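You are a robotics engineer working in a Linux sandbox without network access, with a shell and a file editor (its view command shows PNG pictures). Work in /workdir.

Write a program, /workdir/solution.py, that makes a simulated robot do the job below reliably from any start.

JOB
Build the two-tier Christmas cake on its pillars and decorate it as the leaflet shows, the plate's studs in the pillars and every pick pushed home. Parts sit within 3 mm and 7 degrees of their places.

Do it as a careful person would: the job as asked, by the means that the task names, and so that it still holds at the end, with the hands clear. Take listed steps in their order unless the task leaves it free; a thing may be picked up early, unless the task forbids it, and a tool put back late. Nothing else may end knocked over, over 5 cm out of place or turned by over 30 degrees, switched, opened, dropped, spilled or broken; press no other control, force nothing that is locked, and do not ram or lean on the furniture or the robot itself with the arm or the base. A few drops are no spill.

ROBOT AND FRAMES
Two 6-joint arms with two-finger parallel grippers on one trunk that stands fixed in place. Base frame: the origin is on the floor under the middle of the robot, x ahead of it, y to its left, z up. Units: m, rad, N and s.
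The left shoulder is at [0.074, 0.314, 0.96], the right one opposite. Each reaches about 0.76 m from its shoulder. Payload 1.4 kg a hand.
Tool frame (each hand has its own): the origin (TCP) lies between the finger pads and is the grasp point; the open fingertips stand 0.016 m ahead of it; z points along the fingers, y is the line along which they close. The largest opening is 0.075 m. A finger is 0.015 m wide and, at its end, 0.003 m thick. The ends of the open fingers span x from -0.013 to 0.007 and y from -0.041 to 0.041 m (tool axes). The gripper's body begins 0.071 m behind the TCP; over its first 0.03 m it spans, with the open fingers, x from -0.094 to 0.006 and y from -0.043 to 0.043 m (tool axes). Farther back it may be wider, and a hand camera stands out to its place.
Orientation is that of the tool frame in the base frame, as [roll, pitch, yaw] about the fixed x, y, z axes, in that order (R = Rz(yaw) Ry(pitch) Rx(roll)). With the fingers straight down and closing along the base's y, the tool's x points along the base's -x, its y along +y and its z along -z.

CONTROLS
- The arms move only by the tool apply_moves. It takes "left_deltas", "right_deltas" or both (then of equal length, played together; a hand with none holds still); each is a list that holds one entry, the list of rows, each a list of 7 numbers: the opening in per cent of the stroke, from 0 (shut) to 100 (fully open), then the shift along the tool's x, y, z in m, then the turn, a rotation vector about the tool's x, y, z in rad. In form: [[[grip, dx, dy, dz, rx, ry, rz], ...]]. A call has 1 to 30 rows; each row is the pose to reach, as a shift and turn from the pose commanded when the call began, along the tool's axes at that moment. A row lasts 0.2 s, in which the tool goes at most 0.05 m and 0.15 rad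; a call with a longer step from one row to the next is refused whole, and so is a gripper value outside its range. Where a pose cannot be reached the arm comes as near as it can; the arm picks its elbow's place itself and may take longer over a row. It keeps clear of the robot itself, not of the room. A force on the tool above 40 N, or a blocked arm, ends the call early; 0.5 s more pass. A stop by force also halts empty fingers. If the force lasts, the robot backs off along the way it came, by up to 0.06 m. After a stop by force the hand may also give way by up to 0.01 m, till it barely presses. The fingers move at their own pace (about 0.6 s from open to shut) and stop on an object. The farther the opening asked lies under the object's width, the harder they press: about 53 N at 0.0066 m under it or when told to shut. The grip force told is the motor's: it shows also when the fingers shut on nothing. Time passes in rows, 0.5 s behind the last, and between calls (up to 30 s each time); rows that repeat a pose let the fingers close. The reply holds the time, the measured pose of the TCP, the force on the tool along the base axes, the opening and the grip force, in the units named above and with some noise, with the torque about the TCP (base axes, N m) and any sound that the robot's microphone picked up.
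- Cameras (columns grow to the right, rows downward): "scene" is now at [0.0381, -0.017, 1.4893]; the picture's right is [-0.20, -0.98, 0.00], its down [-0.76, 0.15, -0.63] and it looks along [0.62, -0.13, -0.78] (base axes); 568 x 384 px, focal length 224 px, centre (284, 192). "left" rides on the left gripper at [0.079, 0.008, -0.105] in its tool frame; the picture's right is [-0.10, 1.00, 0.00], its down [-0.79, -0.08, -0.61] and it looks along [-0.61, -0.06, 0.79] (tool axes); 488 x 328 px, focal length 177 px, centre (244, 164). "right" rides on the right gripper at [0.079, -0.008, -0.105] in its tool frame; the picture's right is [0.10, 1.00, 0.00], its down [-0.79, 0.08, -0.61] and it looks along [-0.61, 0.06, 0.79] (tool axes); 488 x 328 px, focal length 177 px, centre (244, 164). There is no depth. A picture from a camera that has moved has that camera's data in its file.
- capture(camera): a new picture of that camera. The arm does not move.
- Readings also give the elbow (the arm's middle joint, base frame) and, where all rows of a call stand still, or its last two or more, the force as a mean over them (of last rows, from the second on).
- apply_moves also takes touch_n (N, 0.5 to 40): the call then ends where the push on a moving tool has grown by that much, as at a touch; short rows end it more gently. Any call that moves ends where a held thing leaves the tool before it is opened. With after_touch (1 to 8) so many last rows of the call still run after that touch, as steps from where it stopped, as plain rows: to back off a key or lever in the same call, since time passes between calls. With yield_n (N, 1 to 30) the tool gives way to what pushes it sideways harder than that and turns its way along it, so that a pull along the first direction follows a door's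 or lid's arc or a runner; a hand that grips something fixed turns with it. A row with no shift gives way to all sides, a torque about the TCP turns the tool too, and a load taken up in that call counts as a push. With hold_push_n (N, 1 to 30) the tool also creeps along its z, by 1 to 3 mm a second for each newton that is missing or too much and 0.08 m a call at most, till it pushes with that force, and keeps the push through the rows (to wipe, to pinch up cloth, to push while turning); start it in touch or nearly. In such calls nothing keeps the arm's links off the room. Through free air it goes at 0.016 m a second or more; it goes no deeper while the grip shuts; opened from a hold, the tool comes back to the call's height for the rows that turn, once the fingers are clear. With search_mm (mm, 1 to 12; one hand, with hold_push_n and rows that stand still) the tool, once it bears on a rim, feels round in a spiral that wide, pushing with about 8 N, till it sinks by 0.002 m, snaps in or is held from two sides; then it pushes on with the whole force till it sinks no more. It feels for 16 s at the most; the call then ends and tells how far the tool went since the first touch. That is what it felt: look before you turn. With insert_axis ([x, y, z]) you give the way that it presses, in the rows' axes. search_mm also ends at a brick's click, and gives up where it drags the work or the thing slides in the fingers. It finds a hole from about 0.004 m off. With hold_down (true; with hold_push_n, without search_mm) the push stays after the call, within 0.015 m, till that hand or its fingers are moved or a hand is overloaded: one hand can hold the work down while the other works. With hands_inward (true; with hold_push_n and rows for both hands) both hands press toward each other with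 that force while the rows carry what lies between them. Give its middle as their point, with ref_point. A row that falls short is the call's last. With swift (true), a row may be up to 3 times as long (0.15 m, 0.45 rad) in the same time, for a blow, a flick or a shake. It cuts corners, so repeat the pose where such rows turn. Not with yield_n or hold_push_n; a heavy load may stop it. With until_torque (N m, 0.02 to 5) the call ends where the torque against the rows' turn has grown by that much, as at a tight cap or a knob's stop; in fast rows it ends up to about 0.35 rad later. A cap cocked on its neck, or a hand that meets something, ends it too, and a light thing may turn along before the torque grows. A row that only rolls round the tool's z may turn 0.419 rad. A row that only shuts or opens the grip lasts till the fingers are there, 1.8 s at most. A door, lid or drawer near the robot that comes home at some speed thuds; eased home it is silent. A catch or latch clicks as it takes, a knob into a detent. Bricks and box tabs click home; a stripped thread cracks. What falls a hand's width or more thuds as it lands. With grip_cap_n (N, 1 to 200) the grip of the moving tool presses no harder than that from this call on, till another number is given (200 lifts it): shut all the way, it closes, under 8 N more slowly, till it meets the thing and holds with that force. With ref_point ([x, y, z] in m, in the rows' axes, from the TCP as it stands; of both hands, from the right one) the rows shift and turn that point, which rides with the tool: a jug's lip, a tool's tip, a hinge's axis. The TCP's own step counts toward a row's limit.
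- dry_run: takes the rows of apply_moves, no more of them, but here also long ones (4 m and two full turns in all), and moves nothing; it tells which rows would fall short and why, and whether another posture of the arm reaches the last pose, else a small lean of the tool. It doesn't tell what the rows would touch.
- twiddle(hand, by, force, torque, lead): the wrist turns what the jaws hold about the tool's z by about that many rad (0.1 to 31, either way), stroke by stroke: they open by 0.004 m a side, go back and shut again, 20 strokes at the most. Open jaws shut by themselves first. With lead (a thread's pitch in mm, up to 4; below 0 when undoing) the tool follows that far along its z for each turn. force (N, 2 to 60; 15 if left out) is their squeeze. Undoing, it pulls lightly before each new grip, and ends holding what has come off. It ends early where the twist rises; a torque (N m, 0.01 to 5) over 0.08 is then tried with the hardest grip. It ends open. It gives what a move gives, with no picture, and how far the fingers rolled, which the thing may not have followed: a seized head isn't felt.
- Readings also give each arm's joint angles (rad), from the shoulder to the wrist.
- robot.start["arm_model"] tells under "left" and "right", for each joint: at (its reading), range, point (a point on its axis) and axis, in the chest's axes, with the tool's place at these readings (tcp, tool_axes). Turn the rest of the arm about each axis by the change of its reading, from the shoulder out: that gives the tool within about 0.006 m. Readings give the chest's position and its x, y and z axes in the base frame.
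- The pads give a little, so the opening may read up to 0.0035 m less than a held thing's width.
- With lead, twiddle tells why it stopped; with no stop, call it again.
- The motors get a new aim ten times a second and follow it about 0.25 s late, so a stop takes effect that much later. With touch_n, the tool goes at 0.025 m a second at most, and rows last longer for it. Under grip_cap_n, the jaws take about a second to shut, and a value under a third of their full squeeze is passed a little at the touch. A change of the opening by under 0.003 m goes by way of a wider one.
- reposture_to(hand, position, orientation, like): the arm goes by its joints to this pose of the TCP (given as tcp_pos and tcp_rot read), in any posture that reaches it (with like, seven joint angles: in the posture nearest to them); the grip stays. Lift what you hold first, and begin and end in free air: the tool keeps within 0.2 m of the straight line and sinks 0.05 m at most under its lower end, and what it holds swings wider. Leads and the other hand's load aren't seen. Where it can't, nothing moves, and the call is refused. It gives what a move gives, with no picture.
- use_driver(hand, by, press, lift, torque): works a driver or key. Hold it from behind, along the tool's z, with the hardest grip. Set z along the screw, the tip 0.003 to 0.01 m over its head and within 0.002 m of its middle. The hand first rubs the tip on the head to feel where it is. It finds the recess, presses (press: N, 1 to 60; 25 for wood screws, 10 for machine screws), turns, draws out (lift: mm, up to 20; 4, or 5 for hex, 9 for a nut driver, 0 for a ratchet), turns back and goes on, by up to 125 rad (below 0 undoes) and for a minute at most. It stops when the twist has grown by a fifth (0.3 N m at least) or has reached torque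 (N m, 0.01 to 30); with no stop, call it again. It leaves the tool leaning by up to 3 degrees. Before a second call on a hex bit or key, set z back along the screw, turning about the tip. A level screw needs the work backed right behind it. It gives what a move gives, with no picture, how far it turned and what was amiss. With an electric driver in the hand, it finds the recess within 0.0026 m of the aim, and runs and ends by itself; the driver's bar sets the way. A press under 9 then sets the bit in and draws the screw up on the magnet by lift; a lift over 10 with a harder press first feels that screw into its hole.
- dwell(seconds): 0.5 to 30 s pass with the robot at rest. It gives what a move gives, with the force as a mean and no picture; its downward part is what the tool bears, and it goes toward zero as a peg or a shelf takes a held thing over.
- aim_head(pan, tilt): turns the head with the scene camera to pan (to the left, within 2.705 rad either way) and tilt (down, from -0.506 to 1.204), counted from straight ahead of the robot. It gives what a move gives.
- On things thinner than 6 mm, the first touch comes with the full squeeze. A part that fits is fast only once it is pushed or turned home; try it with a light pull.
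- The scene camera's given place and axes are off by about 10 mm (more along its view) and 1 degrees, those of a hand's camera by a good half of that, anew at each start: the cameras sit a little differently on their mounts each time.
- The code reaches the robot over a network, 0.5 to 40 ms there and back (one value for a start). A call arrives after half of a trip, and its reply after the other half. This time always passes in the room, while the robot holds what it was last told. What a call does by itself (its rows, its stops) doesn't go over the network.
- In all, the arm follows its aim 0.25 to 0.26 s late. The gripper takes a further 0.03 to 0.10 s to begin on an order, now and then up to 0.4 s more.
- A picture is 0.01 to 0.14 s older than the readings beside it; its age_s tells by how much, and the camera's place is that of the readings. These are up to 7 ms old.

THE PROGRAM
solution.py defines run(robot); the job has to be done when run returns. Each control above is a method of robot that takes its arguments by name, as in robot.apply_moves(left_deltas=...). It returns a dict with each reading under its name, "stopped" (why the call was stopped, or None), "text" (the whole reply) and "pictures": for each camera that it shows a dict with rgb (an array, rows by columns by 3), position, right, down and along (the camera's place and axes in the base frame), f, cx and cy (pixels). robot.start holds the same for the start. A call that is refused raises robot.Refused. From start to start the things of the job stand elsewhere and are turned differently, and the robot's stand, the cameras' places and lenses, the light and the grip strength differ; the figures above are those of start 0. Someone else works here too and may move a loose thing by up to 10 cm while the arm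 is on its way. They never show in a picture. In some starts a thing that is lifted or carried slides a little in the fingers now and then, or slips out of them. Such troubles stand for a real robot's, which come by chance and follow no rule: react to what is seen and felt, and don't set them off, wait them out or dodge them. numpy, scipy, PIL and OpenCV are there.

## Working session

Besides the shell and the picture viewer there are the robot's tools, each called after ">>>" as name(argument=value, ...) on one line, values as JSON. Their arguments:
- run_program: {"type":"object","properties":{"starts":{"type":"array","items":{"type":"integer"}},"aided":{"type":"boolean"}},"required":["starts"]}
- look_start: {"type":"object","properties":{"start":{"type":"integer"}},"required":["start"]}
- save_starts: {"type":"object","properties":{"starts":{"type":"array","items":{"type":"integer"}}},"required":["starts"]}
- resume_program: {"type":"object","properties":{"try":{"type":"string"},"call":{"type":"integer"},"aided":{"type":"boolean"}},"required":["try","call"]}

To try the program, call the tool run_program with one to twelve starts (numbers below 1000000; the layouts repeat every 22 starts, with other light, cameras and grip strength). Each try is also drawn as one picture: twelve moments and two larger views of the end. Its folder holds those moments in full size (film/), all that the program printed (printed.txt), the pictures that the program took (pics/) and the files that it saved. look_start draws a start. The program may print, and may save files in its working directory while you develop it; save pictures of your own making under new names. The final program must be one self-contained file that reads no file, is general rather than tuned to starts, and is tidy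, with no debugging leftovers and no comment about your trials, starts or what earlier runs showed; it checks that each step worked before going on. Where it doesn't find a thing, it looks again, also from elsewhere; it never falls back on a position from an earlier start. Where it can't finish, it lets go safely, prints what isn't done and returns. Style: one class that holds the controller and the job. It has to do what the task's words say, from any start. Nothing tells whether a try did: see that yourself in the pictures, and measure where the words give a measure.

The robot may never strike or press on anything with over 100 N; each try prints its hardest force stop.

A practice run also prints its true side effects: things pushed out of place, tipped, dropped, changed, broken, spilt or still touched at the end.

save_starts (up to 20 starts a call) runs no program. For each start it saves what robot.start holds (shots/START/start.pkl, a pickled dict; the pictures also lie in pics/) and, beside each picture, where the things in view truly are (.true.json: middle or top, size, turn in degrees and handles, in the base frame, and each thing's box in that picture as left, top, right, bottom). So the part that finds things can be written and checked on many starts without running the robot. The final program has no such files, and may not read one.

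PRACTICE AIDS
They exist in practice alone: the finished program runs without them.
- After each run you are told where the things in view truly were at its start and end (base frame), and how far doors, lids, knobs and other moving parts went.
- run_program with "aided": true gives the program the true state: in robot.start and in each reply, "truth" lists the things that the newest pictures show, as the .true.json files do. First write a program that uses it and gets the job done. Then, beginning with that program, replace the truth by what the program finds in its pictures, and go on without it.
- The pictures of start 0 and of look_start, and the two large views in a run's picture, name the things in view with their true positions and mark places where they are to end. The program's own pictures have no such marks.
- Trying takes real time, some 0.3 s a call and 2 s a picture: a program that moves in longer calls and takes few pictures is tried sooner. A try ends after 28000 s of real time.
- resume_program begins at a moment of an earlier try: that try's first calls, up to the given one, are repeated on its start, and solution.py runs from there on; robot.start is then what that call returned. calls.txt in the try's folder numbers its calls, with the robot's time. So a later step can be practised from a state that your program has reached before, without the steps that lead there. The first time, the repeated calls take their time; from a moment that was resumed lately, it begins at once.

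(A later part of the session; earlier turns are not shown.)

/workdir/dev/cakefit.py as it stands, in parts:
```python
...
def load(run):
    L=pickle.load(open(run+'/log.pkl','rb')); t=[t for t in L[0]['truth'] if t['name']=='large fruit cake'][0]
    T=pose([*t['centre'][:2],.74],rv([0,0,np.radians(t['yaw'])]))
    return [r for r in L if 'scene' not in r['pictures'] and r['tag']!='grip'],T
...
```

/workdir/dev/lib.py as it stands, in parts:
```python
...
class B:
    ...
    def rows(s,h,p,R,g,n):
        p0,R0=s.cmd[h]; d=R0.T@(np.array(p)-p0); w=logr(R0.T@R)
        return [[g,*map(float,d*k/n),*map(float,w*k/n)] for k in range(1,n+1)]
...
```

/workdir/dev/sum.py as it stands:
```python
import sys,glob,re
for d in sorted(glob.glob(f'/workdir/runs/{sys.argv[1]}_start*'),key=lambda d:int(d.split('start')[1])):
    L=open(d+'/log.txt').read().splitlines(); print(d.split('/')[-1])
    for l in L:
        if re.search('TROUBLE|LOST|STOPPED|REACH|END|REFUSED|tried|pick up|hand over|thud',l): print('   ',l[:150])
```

View /tmp/z.png

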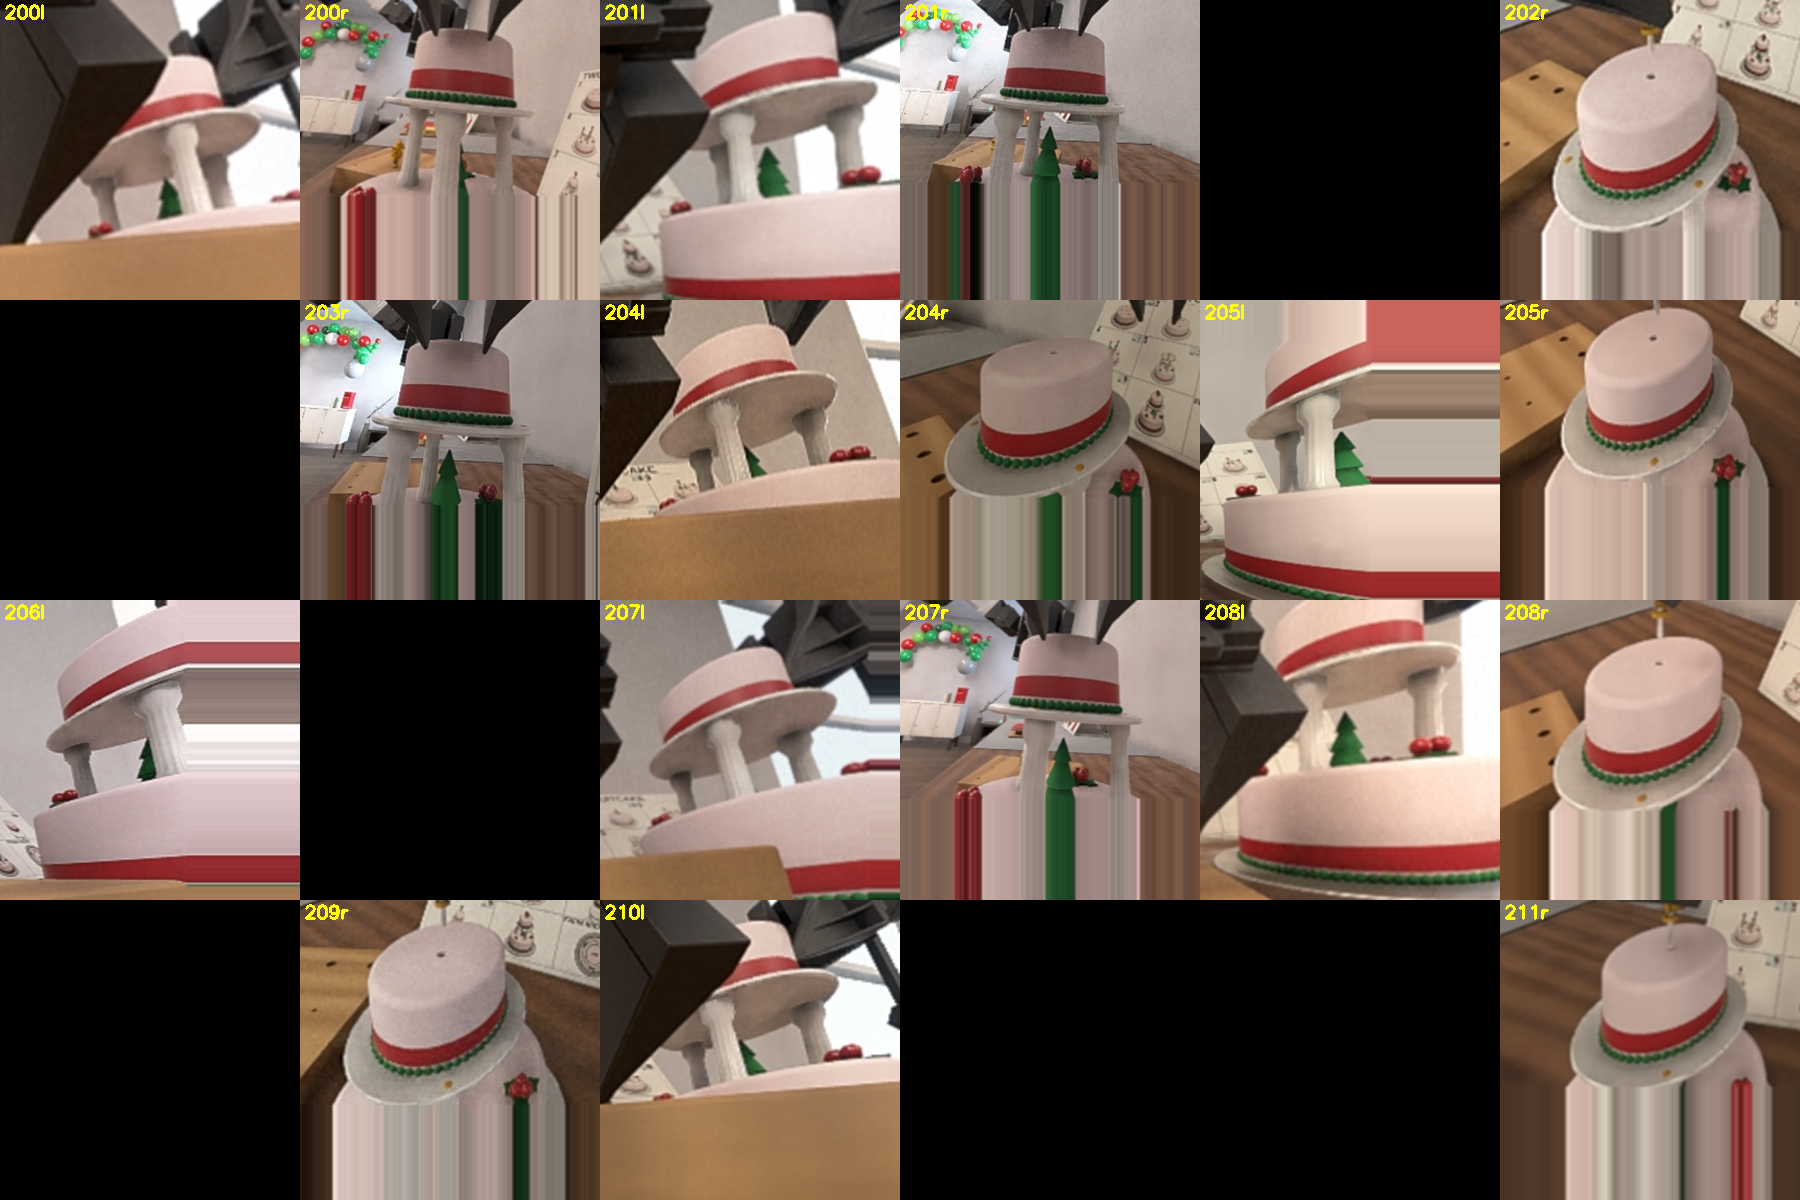

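```bash
cd /workdir && cat > /tmp/e2.py <<'E'
import glob,json,cv2,numpy as np,sys
cakes=eval(sys.argv[2]); rows=[]
for r,c in zip(sorted(glob.glob('/workdir/runs/%s_*'%sys.argv[1])),cakes):
    F=sorted(glob.glob(r+'/pics/*.png'),key=lambda f:int(f.split('/')[-1].split('_')[0])); D=[json.load(open(f[:-4]+'.json')) for f in F]
    D=[d['camera'] if isinstance(d.get('camera'),dict) else d for d in D]
    def at(d,p):
        p=np.array([d['right'],d['down'],d['along']])@(np.array(p)-d['position']); return p[:2]/p[2]*d['f']+[d['cx'],d['cy']],p[2]
    k=next(k for k in range(len(F)//2,len(F)) if 'right' in F[k][-10:] and 'right' in F[k+1][-10:]+F[k+2][-10:] and 'left' not in F[k+1][-10:]+F[k+2][-10:] and D[k]['position'][1]<-.25)
    while 'left' not in F[k][-10:]: k-=1
    tiles=[]
    for j in (k,k+1) if 'right' in F[k+1][-10:] and abs(int(F[k+1].split('/')[-1][:3])-int(F[k].split('/')[-1][:3]))==1 else (k,k-1):
        u,z=at(D[j],[*c,.84]); h=int(D[j]['f']*.125/max(z,.1)); im=cv2.copyMakeBorder(cv2.imread(F[j]),400,400,400,400,0)
        im=cv2.getRectSubPix(im,(2*h,2*h),tuple(map(float,u+400)))[::-1,::-1]
        im=cv2.resize(im,(300,300),interpolation=cv2.INTER_CUBIC); cv2.putText(im,r[-3:],(4,18),0,.6,(0,255,255),2); tiles.append(im)
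    rows.append(np.hstack(tiles))
while len(rows)%3: rows.append(0*rows[0])
cv2.imwrite('/tmp/z.png',np.vstack([np.hstack(rows[k:k+3]) for k in range(0,len(rows),3)]))
E
python3 /tmp/e2.py 073 '[(.598,-.034),(.551,-.042),(.54,-.046),(.564,-.054),(.617,-.05),(.538,-.015),(.568,-.075),(.575,-.053),(.577,.008),(.543,-.044),(.618,-.039),(.627,.015)]'
cat > /tmp/q3.py <<'E'
import glob,re,numpy as np
num=lambda s:[float(x) for x in re.findall(r'-?\d+\.?\d*',s)]
for r in sorted(glob.glob('/workdir/runs/069_*')+glob.glob('/workdir/runs/070_*')):
    L=open(r+'/log.txt').read().split('\n'); k=[k for k,l in enumerate(L) if '== plate [' in l]
    if k: k=k[-1]; print(r[-3:],'tips',[num(l.split(' tip ')[1])[:3] for l in L[k-3:k] if ' tip ' in l],'final',num(L[k].split('plate')[1])[:3],'true',num(L[k].split('true')[1])[:2])
E
python3 /tmp/q3.py; grep -n '"plate"' src/b_models.py; grep -n -A3 '"plate": Record' src/b_models.py; grep -n "^STUD\|STUD,\|STUD =" src/b_models.py
```

```text
110 tips [[0.3, 1.0, 3.9], [0.2, 0.8, -8.1], [0.4, -0.5, -10.4]] final [0.4, -1.3, 0.1] true [0.57, 0.027]
122 tips [[-0.5, 1.1, 5.0], [-0.3, 1.1, -4.1], [1.5, 0.8, -10.5]] final [1.3, 0.3, 0.4] true [0.618, -0.038]
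123 tips [[-1.0, 1.0, 3.2], [0.0, 0.3, -6.3], [0.6, 0.2, -10.3]] final [1.0, 0.5, 0.4] true [0.627, 0.015]
124 tips [[-0.1, -0.0, -7.1], [1.6, 0.3, -9.2], [1.7, 0.2, -10.6]] final [2.4, -0.2, -0.0] true [0.542, -0.015]
125 tips [[0.9, 0.3, 5.8], [0.6, -0.1, -5.9], [0.7, -0.5, -10.2]] final [0.9, -0.8, -0.0] true [0.551, -0.027]
126 tips [[-0.5, 0.0, 6.6], [-0.1, -0.8, -4.1], [0.3, -0.8, -10.6]] final [1.1, -0.8, -0.1] true [0.542, -0.041]
127 tips [[0.2, 0.1, -8.5], [2.0, -1.1, -8.7], [2.0, -1.2, -10.6]] final [0.8, -1.1, -0.1] true [0.596, -0.071]
128 tips [[1.0, 0.2, 5.0], [0.8, -0.8, -3.7], [0.5, -0.8, -10.0]] final [0.0, -1.8, 0.4] true [0.595, -0.033]
129 tips [[-0.8, 1.2, 4.7], [-0.2, 1.0, -6.7], [0.6, 0.7, -10.3]] final [0.7, 0.9, 0.2] true [0.555, -0.024]
130 tips [[0.6, 0.8, 5.9], [-0.0, 0.5, -5.1], [0.9, 0.8, -10.3]] final [1.0, 0.4, 0.1] true [0.617, -0.016]
131 tips [[-1.4, 0.2, -7.8], [0.2, -0.2, -9.0], [1.7, -0.9, -10.2]] final [1.8, -1.2, 0.3] true [0.603, -0.054]
132 tips [[0.2, 0.5, 5.5], [0.7, -0.3, -5.6], [0.9, -1.7, -10.3]] final [0.4, -1.3, 0.1] true [0.57, 0.028]
133 tips [[-0.2, -2.0, 3.6], [-0.2, -0.6, -8.7], [-0.1, 0.7, -10.6]] final [0.5, 1.7, 0.1] true [0.557, -0.041]
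135 tips [[0.4, 0.4, 8.0], [-0.1, 0.2, -6.3], [0.0, 0.2, -10.5]] final [1.6, 0.8, 0.3] true [0.552, -0.041]
136 tips [[0.3, 0.1, 6.7], [0.3, 1.5, -6.2], [1.6, 0.8, -10.6]] final [0.8, 0.3, -0.0] true [0.539, -0.044]
137 tips [[-0.1, -0.3, 5.6], [-0.4, 0.1, -6.0], [0.8, 0.6, -10.5]] final [1.3, 0.6, 0.0] true [0.564, -0.053]
138 tips [[4.0, 0.4, -4.4], [4.3, -0.1, -3.9], [4.5, -0.3, -3.7]] final [1.0, 0.0, 0.8] true [0.617, -0.05]
139 tips [[-1.7, -0.6, -10.0], [-0.8, -0.3, -9.5], [-0.2, -0.2, -10.5]] final [0.3, -0.2, 0.1] true [0.539, -0.015]
140 tips [[-1.4, 0.9, 2.8], [0.7, -0.3, -3.5], [0.7, -0.2, -10.5]] final [1.9, -0.9, -0.0] true [0.569, -0.075]
141 tips [[1.6, 0.3, -6.9], [1.2, 0.4, -9.8], [1.6, 0.3, -10.4]] final [1.3, -0.1, 0.3] true [0.575, -0.053]
142 tips [[-0.6, 0.0, 4.0], [1.0, 0.4, -5.1], [0.8, 0.5, -10.6]] final [1.4, 0.3, -0.2] true [0.577, 0.009]
143 tips [[-0.9, 0.7, 5.1], [-0.3, 0.3, -7.6], [0.4, 0.4, -10.4]] final [0.9, 0.4, 0.2] true [0.543, -0.043]
149 tips [[0.3, -0.4, -9.5], [0.2, -0.4, -9.1], [1.2, -1.1, -10.8]] final [1.5, -0.5, 0.4] true [0.597, -0.071]
73:    "plate": [solid("white", lathe([(67.4, 0.2), (68, 0.8), (68, 3.3), (67.4, PLATE_TOP)])),
119:    "plate": Record(holds=[(turn, 27 * UP) for turn in range(0, 360, 10)], pad=(0, 0, 0), opening=36, snug=None,
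140:STANDING = {"cake": 0, "block": 0, "small cake": 0, "plate": STUD}  # heights of their origins over the table
119:    "plate": Record(holds=[(turn, 27 * UP) for turn in range(0, 360, 10)], pad=(0, 0, 0), opening=36, snug=None,
120-                    width=(8, 14), force=30, pin=STUD, draw=STUD, period=120),
121-}
122-TILTS = range(15, 71, 5)
39:STUD, PIN, SPIKE = 10.5, 20.0, 75.0
120:                    width=(8, 14), force=30, pin=STUD, draw=STUD, period=120),
```

View /tmp/z.png

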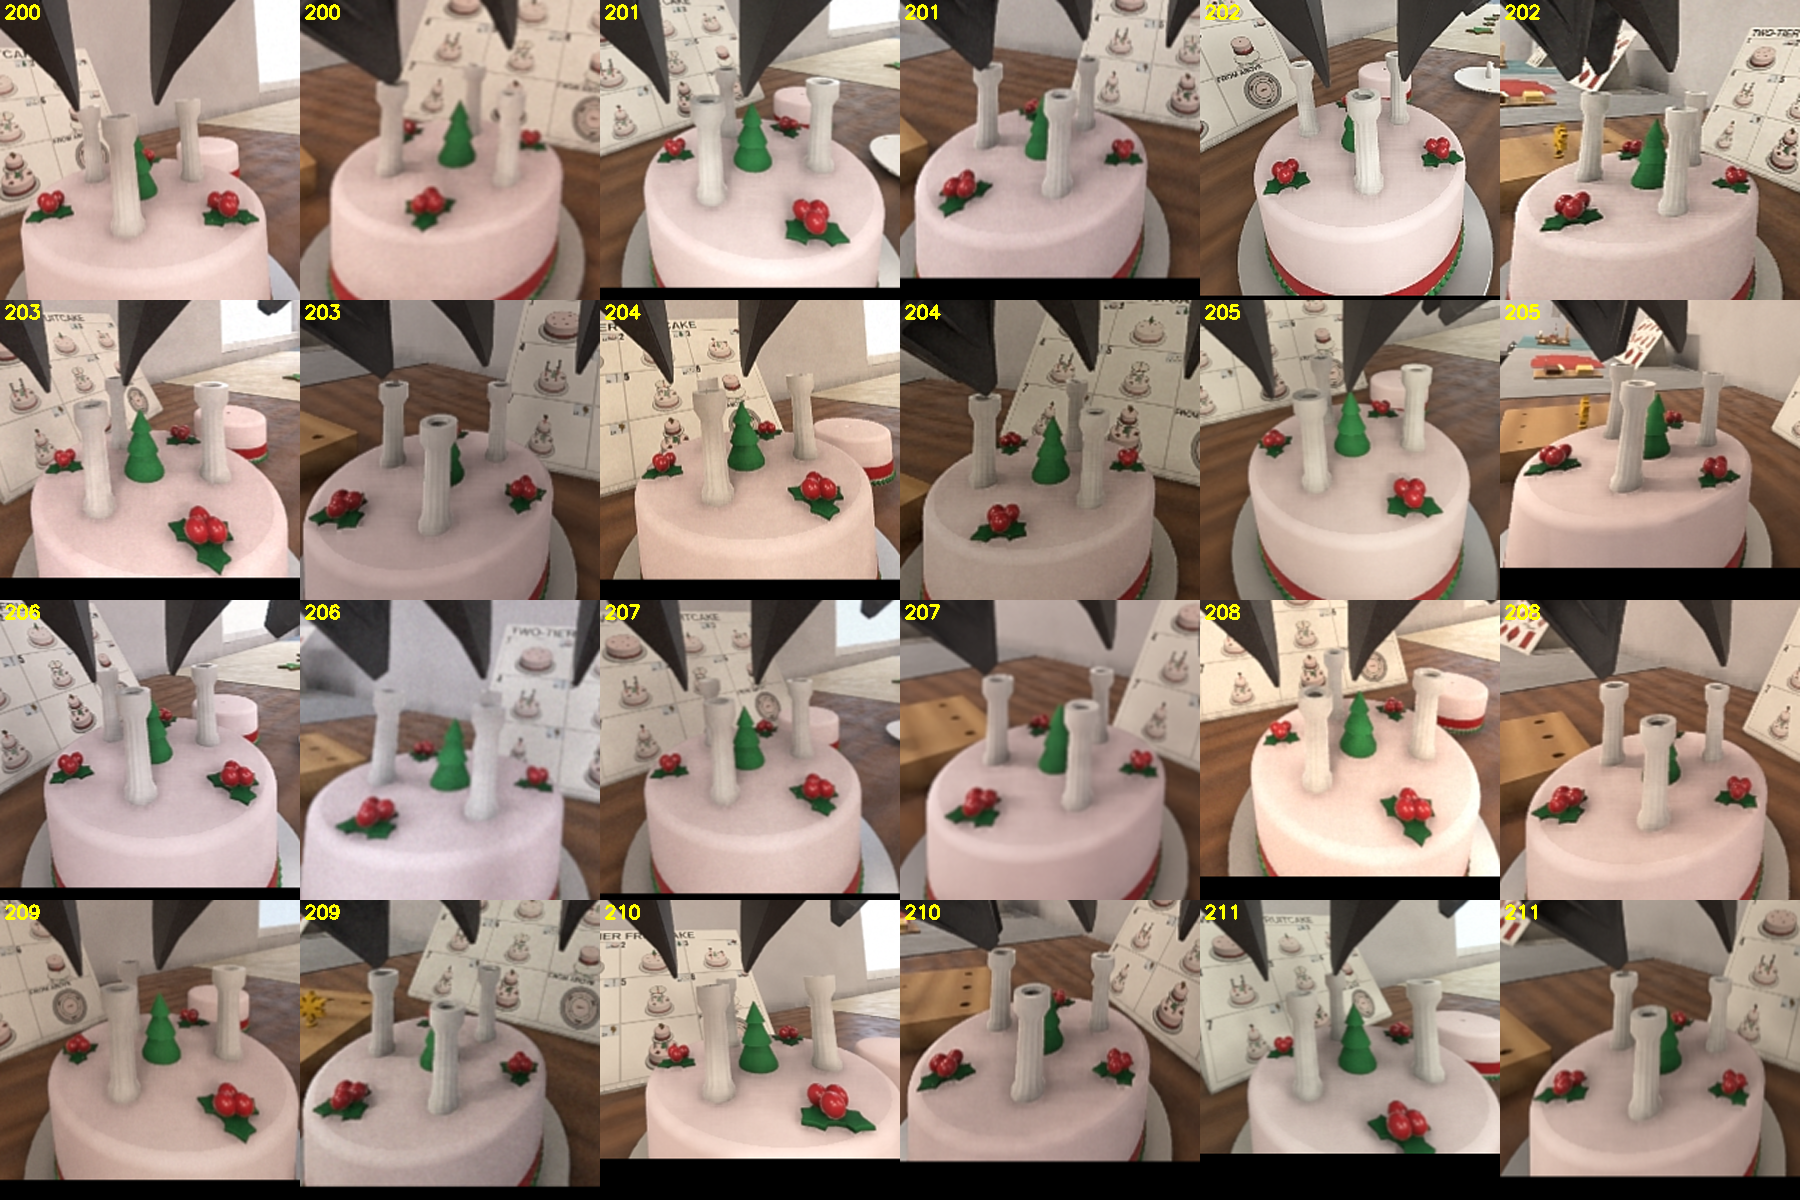

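```bash
cd /workdir && cat > /tmp/e3.py <<'E'
import glob,cv2,numpy as np,sys
r=sys.argv[1]; a,b,st=map(int,sys.argv[2:5]); F=sorted(glob.glob(f'/workdir/runs/{r}/pics/*.png'),key=lambda f:int(f.split('/')[-1].split('_')[0]))
F=[f for f in F if a<=int(f.split('/')[-1].split('_')[0])<=b]; print([f.split('/')[-1][:-4] for f in F]); T=[]
for f in (F[::st] if len(sys.argv)<6 else [f for f in F if int(f.split('/')[-1].split('_')[0]) in eval(sys.argv[5])]):
    im=cv2.imread(f); im=cv2.resize(im if 'scene' in f else im[::-1,::-1],(305,205),interpolation=cv2.INTER_AREA); cv2.putText(im,f.split('/')[-1][:-4],(4,18),0,.6,(0,255,255),2); T.append(im)
while len(T)%6: T.append(0*T[0])
cv2.imwrite('/tmp/z.png',np.vstack([np.hstack(T[k:k+6]) for k in range(0,len(T),6)]))
E
ls runs/073_start203/pics | grep "scene.png" | tr '\n' ' '; ls runs/073_start200/pics | grep "scene.png" | tr '\n' ' '; python3 /tmp/e3.py 073_start203 545 780 1 | cut -c1-1200
```

```text
000_scene.png 005_scene.png 570_scene.png 667_scene.png 712_scene.png 772_scene.png 833_scene.png 000_scene.png 005_scene.png 592_scene.png 655_scene.png ['550_left', '551_right', '555_left', '556_right', '558_right', '561_right', '564_right', '565_right', '570_scene', '572_right', '575_right', '577_right', '579_right', '587_right', '589_right', '591_right', '592_right', '596_right', '597_left', '599_right', '600_left', '604_right', '605_left', '615_right', '616_left', '620_right', '621_left', '623_right', '624_left', '626_right', '627_left', '634_right', '635_left', '648_right', '649_left', '653_right', '654_left', '658_right', '659_left', '660_right', '661_left', '667_scene', '670_right', '671_left', '673_right', '674_left', '681_right', '682_left', '691_right', '692_left', '696_right', '697_left', '701_right', '702_left', '703_right',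 '704_left', '712_scene', '715_right', '716_left', '718_right', '719_left', '726_right', '727_left', '736_right', '737_left', '741_right', '742_left', '746_right', '747_left', '753_right', '754_left', '761_right', '762_left', '766_right', '767_left', '772_scene', '775_right', '777_right', '779_right']
```

```bash
cd /workdir && cmp solution.py versions/v073.py && echo identical && wc -l solution.py && python3 -m py_compile solution.py && echo compiled && grep -nE "open\(|pickle|truth|\.save\(|imwrite|np\.load|import " solution.py | head -30; grep -nE "^class |^def " solution.py; python3 dev/sum.py 073 2>&1 | head -120
```

```text
identical
2121 solution.py
compiled
7:from functools import lru_cache
8:from itertools import product
9:from types import SimpleNamespace as Record
11:import cv2
12:import numpy as np
13:from scipy.ndimage import gaussian_filter1d
14:from scipy.spatial import ConvexHull
15:from scipy.spatial.transform import Rotation
28:def rotation(vector):
32:def rotation_vector(matrix):
36:def pose(position=(0, 0, 0), turn=(0, 0, 0)):
44:def upright(position, yaw=0.0):
48:def from_twist(twist):
52:def to_twist(T):
56:def inverse(T):
60:def place(T, points):
64:def shifted(T, shift):
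68:def away_from(grasp):
73:def adjoint(T):
79:def yaw_of(T):
83:def lean_of(T):
87:def wrap(angle, period=2 * np.pi):
91:def polar(radius, angle, z=0.0):
95:def ramp(x, zero, one):
99:def eased(count):
105:def between(start, goal, step=0.015, count=None):
112:def length(vectors):
116:def cheapest(options, extras):
130:def hand_axes(yaw, tilt, roll=0.0):
137:def solid(colour, points, traced=True):
146:def moved(body, T):
151:def skin(solids):
162:def distance_to(solids, points, most):
171:def lathe(profile, at=(0, 0, 0)):
180:def ball(radius, at):
185:def box(xs, ys, zs):
189:def spot(radius, at):
193:def turned(points, vector):
197:def drum(radius, bottom, top, rounding):
203:def finger(side, opening):
211:def hand_solids(opening):
221:def hand_skin(opening):
225:def furniture(edge):
231:def spread(millimetres, degrees):
252:def small_cake(squash=1.0):
260:def top_only(cake):
343:def kind_of(name):
347:def grasps(kind, tilt):
354:def hold(name, hand, kind, grasp, cost=0.0, source=None):
360:def part_skin(kind):
366:def likeness(colour, rgb):
384:def border(colours, inner, outer):
413:def pixels(view, points):
417:def rays(view, uv):
422:def sample(view, uv, method=cv2.INTER_CUBIC):
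426:def in_view(view, uv, margin=3):
430:def cast(directions, scene):
448:def outline(view, solids, T, others):
482:def find_edges(view, uv, line, reach):
498:def pixel_motion(view, T, points):
508:def rate_moves(view, line, uv, step):
515:def thinned(line, count):
520:def scan(view, pieces, level, reach):
537:def search_outline(view, line, T, spread):
553:def fit_outline(view, solids, T, others, spread):
590:def streaks(profiles, half):
602:def fit_pin(view, T, others):
627:def paint(view, solids, T):
636:def cropped(view, point, radius):
646:def search_pose(views, solids, point):
669:class Trouble(Exception):
673:class CakeBuilder:
2120:def run(robot):
Traceback (most recent call last):
  File "/workdir/dev/sum.py", line 3, in <module>
    L=open(d+'/log.txt').read().splitlines(); print(d.split('/')[-1])
      ~~~~^^^^^^^^^^^^^^
FileNotFoundError: [Errno 2] No such file or directory: '/workdir/runs/073_start200/log.txt'
```

```bash
cd /workdir && ls -d */073_start* 073_start* 2>/dev/null; cat /tmp/e3.py; for d in $(ls -d */073_start* 073_start* 2>/dev/null); do echo "== $d"; cat $d/printed.txt | head -30; done
```

```text
runs/073_start200
runs/073_start201
runs/073_start202
runs/073_start203
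runs/073_start204
runs/073_start205
runs/073_start206
runs/073_start207
runs/073_start208
runs/073_start209
runs/073_start210
runs/073_start211
import glob,cv2,numpy as np,sys
r=sys.argv[1]; a,b,st=map(int,sys.argv[2:5]); F=sorted(glob.glob(f'/workdir/runs/{r}/pics/*.png'),key=lambda f:int(f.split('/')[-1].split('_')[0]))
F=[f for f in F if a<=int(f.split('/')[-1].split('_')[0])<=b]; print([f.split('/')[-1][:-4] for f in F]); T=[]
for f in (F[::st] if len(sys.argv)<6 else [f for f in F if int(f.split('/')[-1].split('_')[0]) in eval(sys.argv[5])]):
    im=cv2.imread(f); im=cv2.resize(im if 'scene' in f else im[::-1,::-1],(305,205),interpolation=cv2.INTER_AREA); cv2.putText(im,f.split('/')[-1][:-4],(4,18),0,.6,(0,255,255),2); T.append(im)
while len(T)%6: T.append(0*T[0])
cv2.imwrite('/tmp/z.png',np.vstack([np.hstack(T[k:k+6]) for k in range(0,len(T),6)]))
== runs/073_start200
Setback: the robot was stopped in row 11 (right hand): the held thing left the tool; the commanded pose is now the measured one.
The cake is built and decorated.
== runs/073_start201
The cake is built and decorated.
== runs/073_start202
The cake is built and decorated.
== runs/073_start203
Setback: the plate is not seen where it should be.
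Setback: the cake is not seen where it should be.
Setback: the cake is not seen where it should be.
Setback: the plate is not home.
The cake is built and decorated.
== runs/073_start204
The cake is built and decorated.
== runs/073_start205
The cake is built and decorated.
== runs/073_start206
The cake is built and decorated.
== runs/073_start207
The cake is built and decorated.
== runs/073_start208
The cake is built and decorated.
== runs/073_start209
The cake is built and decorated.
== runs/073_start210
The cake is built and decorated.
== runs/073_start211
The cake is built and decorated.
```

```bash
cd /workdir && ls runs/073_start200; grep -n "left the tool" runs/073_start200/calls.txt | cut -c1-300; sed -n 570,625p runs/073_start200/calls.txt | cut -c1-170; python3 /tmp/e3.py 073_start200 560 680 1; cp /tmp/z.png /tmp/z200.png
```

```text
calls.txt
film
film.png
pics
printed.txt
solution.py
570 794.3 s apply_moves
571 794.4 s capture
572 794.4 s capture
573 798.0 s apply_moves
574 798.0 s capture
575 798.0 s capture
576 799.4 s apply_moves
577 800.2 s apply_moves
578 800.9 s apply_moves
579 801.7 s apply_moves
580 801.7 s capture
581 801.7 s capture
582 803.1 s apply_moves
583 803.9 s apply_moves
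584 804.6 s apply_moves
585 804.6 s capture
586 804.7 s capture
587 806.1 s apply_moves
588 806.8 s apply_moves
589 807.6 s apply_moves
590 808.3 s apply_moves
591 809.1 s apply_moves
592 809.1 s capture
593 809.2 s capture
594 810.6 s apply_moves
595 811.3 s apply_moves
596 812.0 s apply_moves
597 812.1 s capture
598 812.1 s capture
599 815.2 s apply_moves
600 816.4 s apply_moves
601 819.6 s apply_moves
602 819.6 s capture
603 819.6 s capture
604 826.3 s apply_moves
605 833.4 s apply_moves
606 836.0 s apply_moves
607 837.0 s aim_head
608 837.0 s capture
609 841.7 s apply_moves
610 847.8 s apply_moves
611 847.8 s capture
612 851.3 s apply_moves
613 854.5 s apply_moves
614 858.3 s apply_moves
615 862.1 s apply_moves
616 865.9 s apply_moves
617 869.7 s apply_moves
618 873.0 s apply_moves
619 876.0 s apply_moves
620 879.6 s apply_moves
621 883.9 s apply_moves
622 884.0 s capture
623 895.3 s apply_moves
624 899.8 s apply_moves
625 899.8 s capture
['562_right', '565_right', '567_right', '569_right', '577_right', '579_right', '581_right', '592_scene', '594_right', '597_right', '599_right', '601_right', '609_right', '611_right', '613_right', '617_right', '618_left', '620_right', '621_left', '626_right', '627_left', '631_right', '632_left', '638_right', '639_left', '643_right', '644_left', '648_right', '649_left', '655_scene', '658_right', '670_right', '673_right', '677_left', '679_left', '680_right']
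```

View /tmp/z200.png

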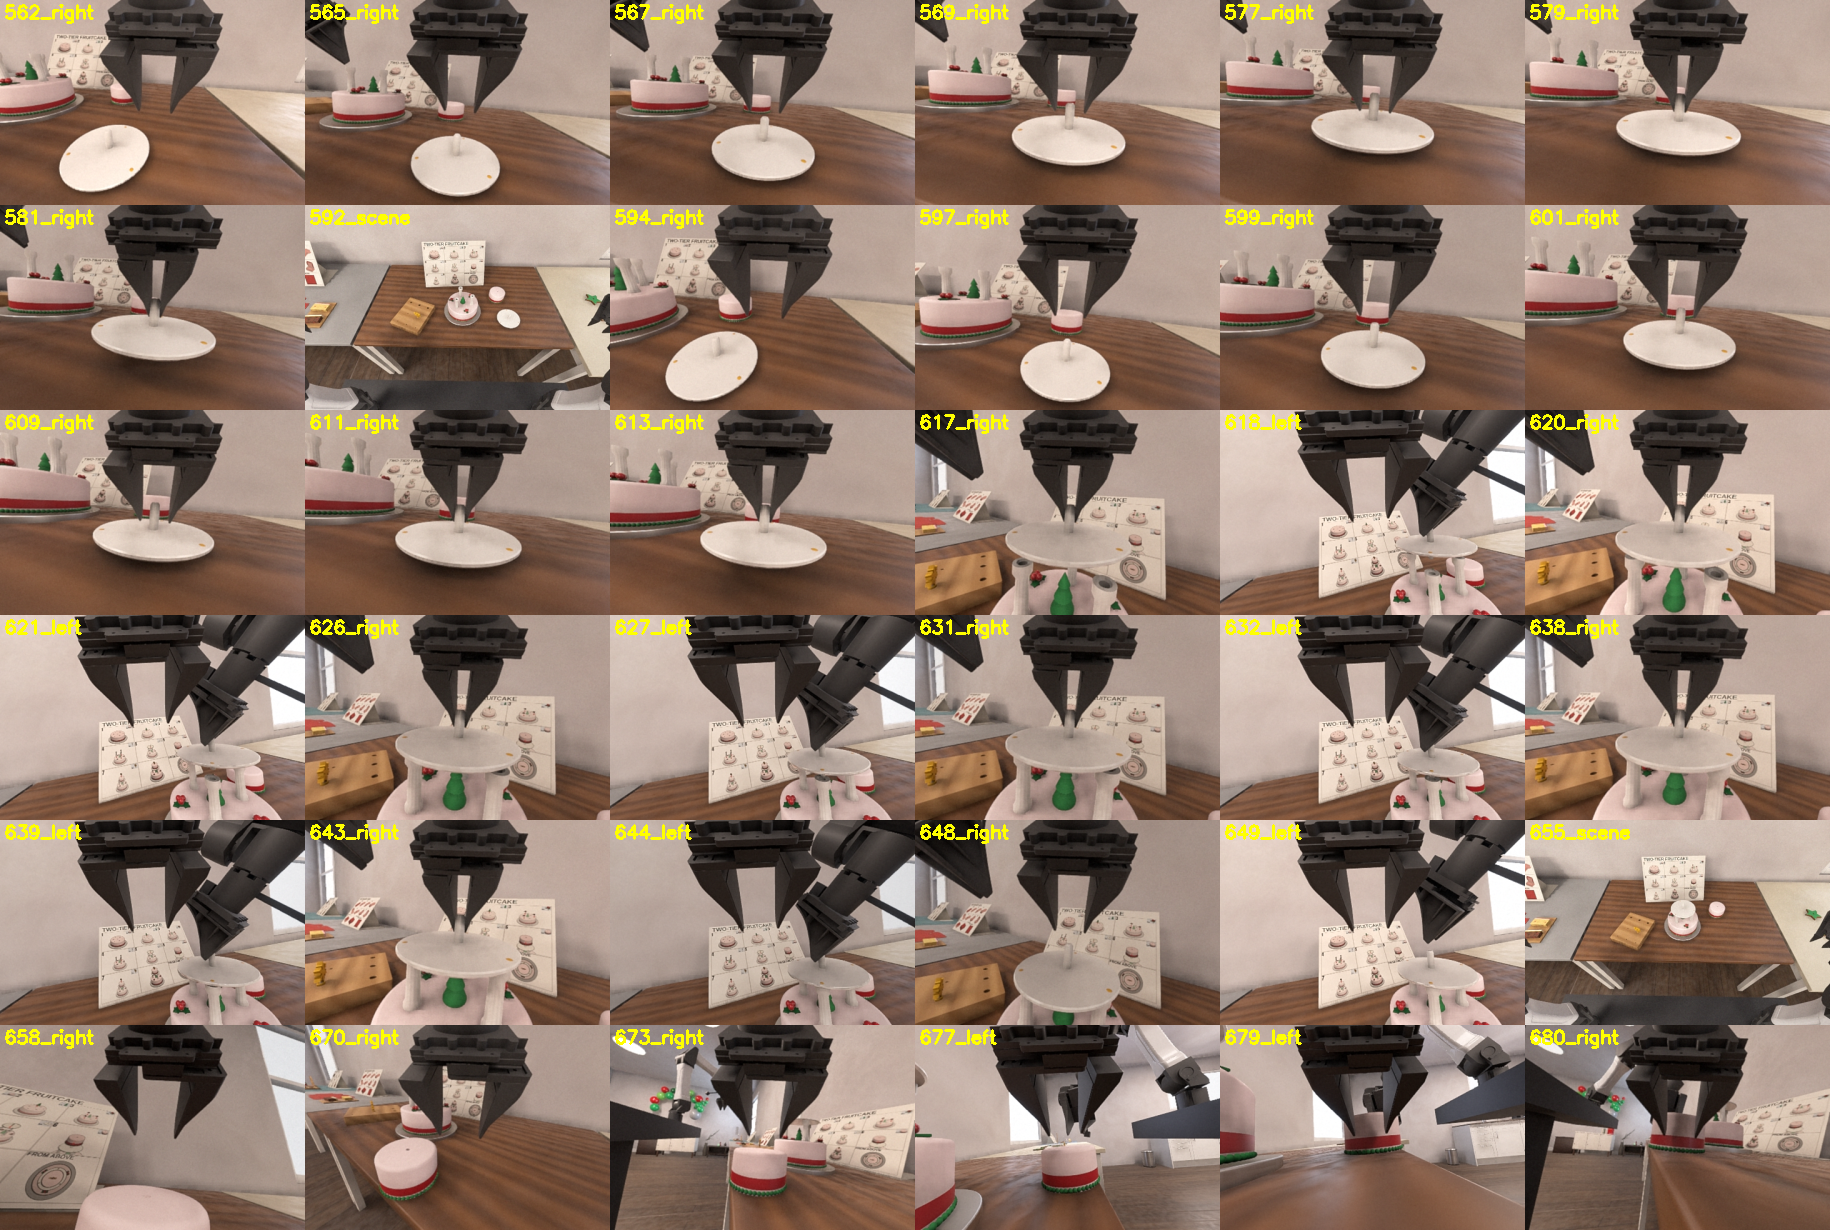

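```bash
cd /workdir && python3 /tmp/e3.py 073_start203 555 720 1; cp /tmp/z.png /tmp/z203a.png; python3 /tmp/e3.py 073_start203 721 860 1; cp /tmp/z.png /tmp/z203b.png; python3 -c "
import cv2
for n in 'ab': print(cv2.imread(f'/tmp/z203{n}.png').shape)"
```

```text
['555_left', '556_right', '558_right', '561_right', '564_right', '565_right', '570_scene', '572_right', '575_right', '577_right', '579_right', '587_right', '589_right', '591_right', '592_right', '596_right', '597_left', '599_right', '600_left', '604_right', '605_left', '615_right', '616_left', '620_right', '621_left', '623_right', '624_left', '626_right', '627_left', '634_right', '635_left', '648_right', '649_left', '653_right', '654_left', '658_right', '659_left', '660_right', '661_left', '667_scene', '670_right', '671_left', '673_right', '674_left', '681_right', '682_left', '691_right', '692_left', '696_right', '697_left', '701_right', '702_left', '703_right', '704_left', '712_scene', '715_right', '716_left', '718_right', '719_left']
['726_right', '727_left', '736_right', '737_left', '741_right', '742_left', '746_right', '747_left', '753_right', '754_left', '761_right', '762_left', '766_right', '767_left', '772_scene', '775_right', '777_right', '779_right', '787_right', '789_right', '791_right', '794_right', '795_left', '797_right', '798_left', '806_right', '807_left', '818_right', '819_left', '823_right', '824_left', '828_right', '829_left', '833_scene', '836_right', '846_right', '850_right', '854_left', '856_left', '857_right']
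(2050, 1830, 3)
(1435, 1830, 3)
```

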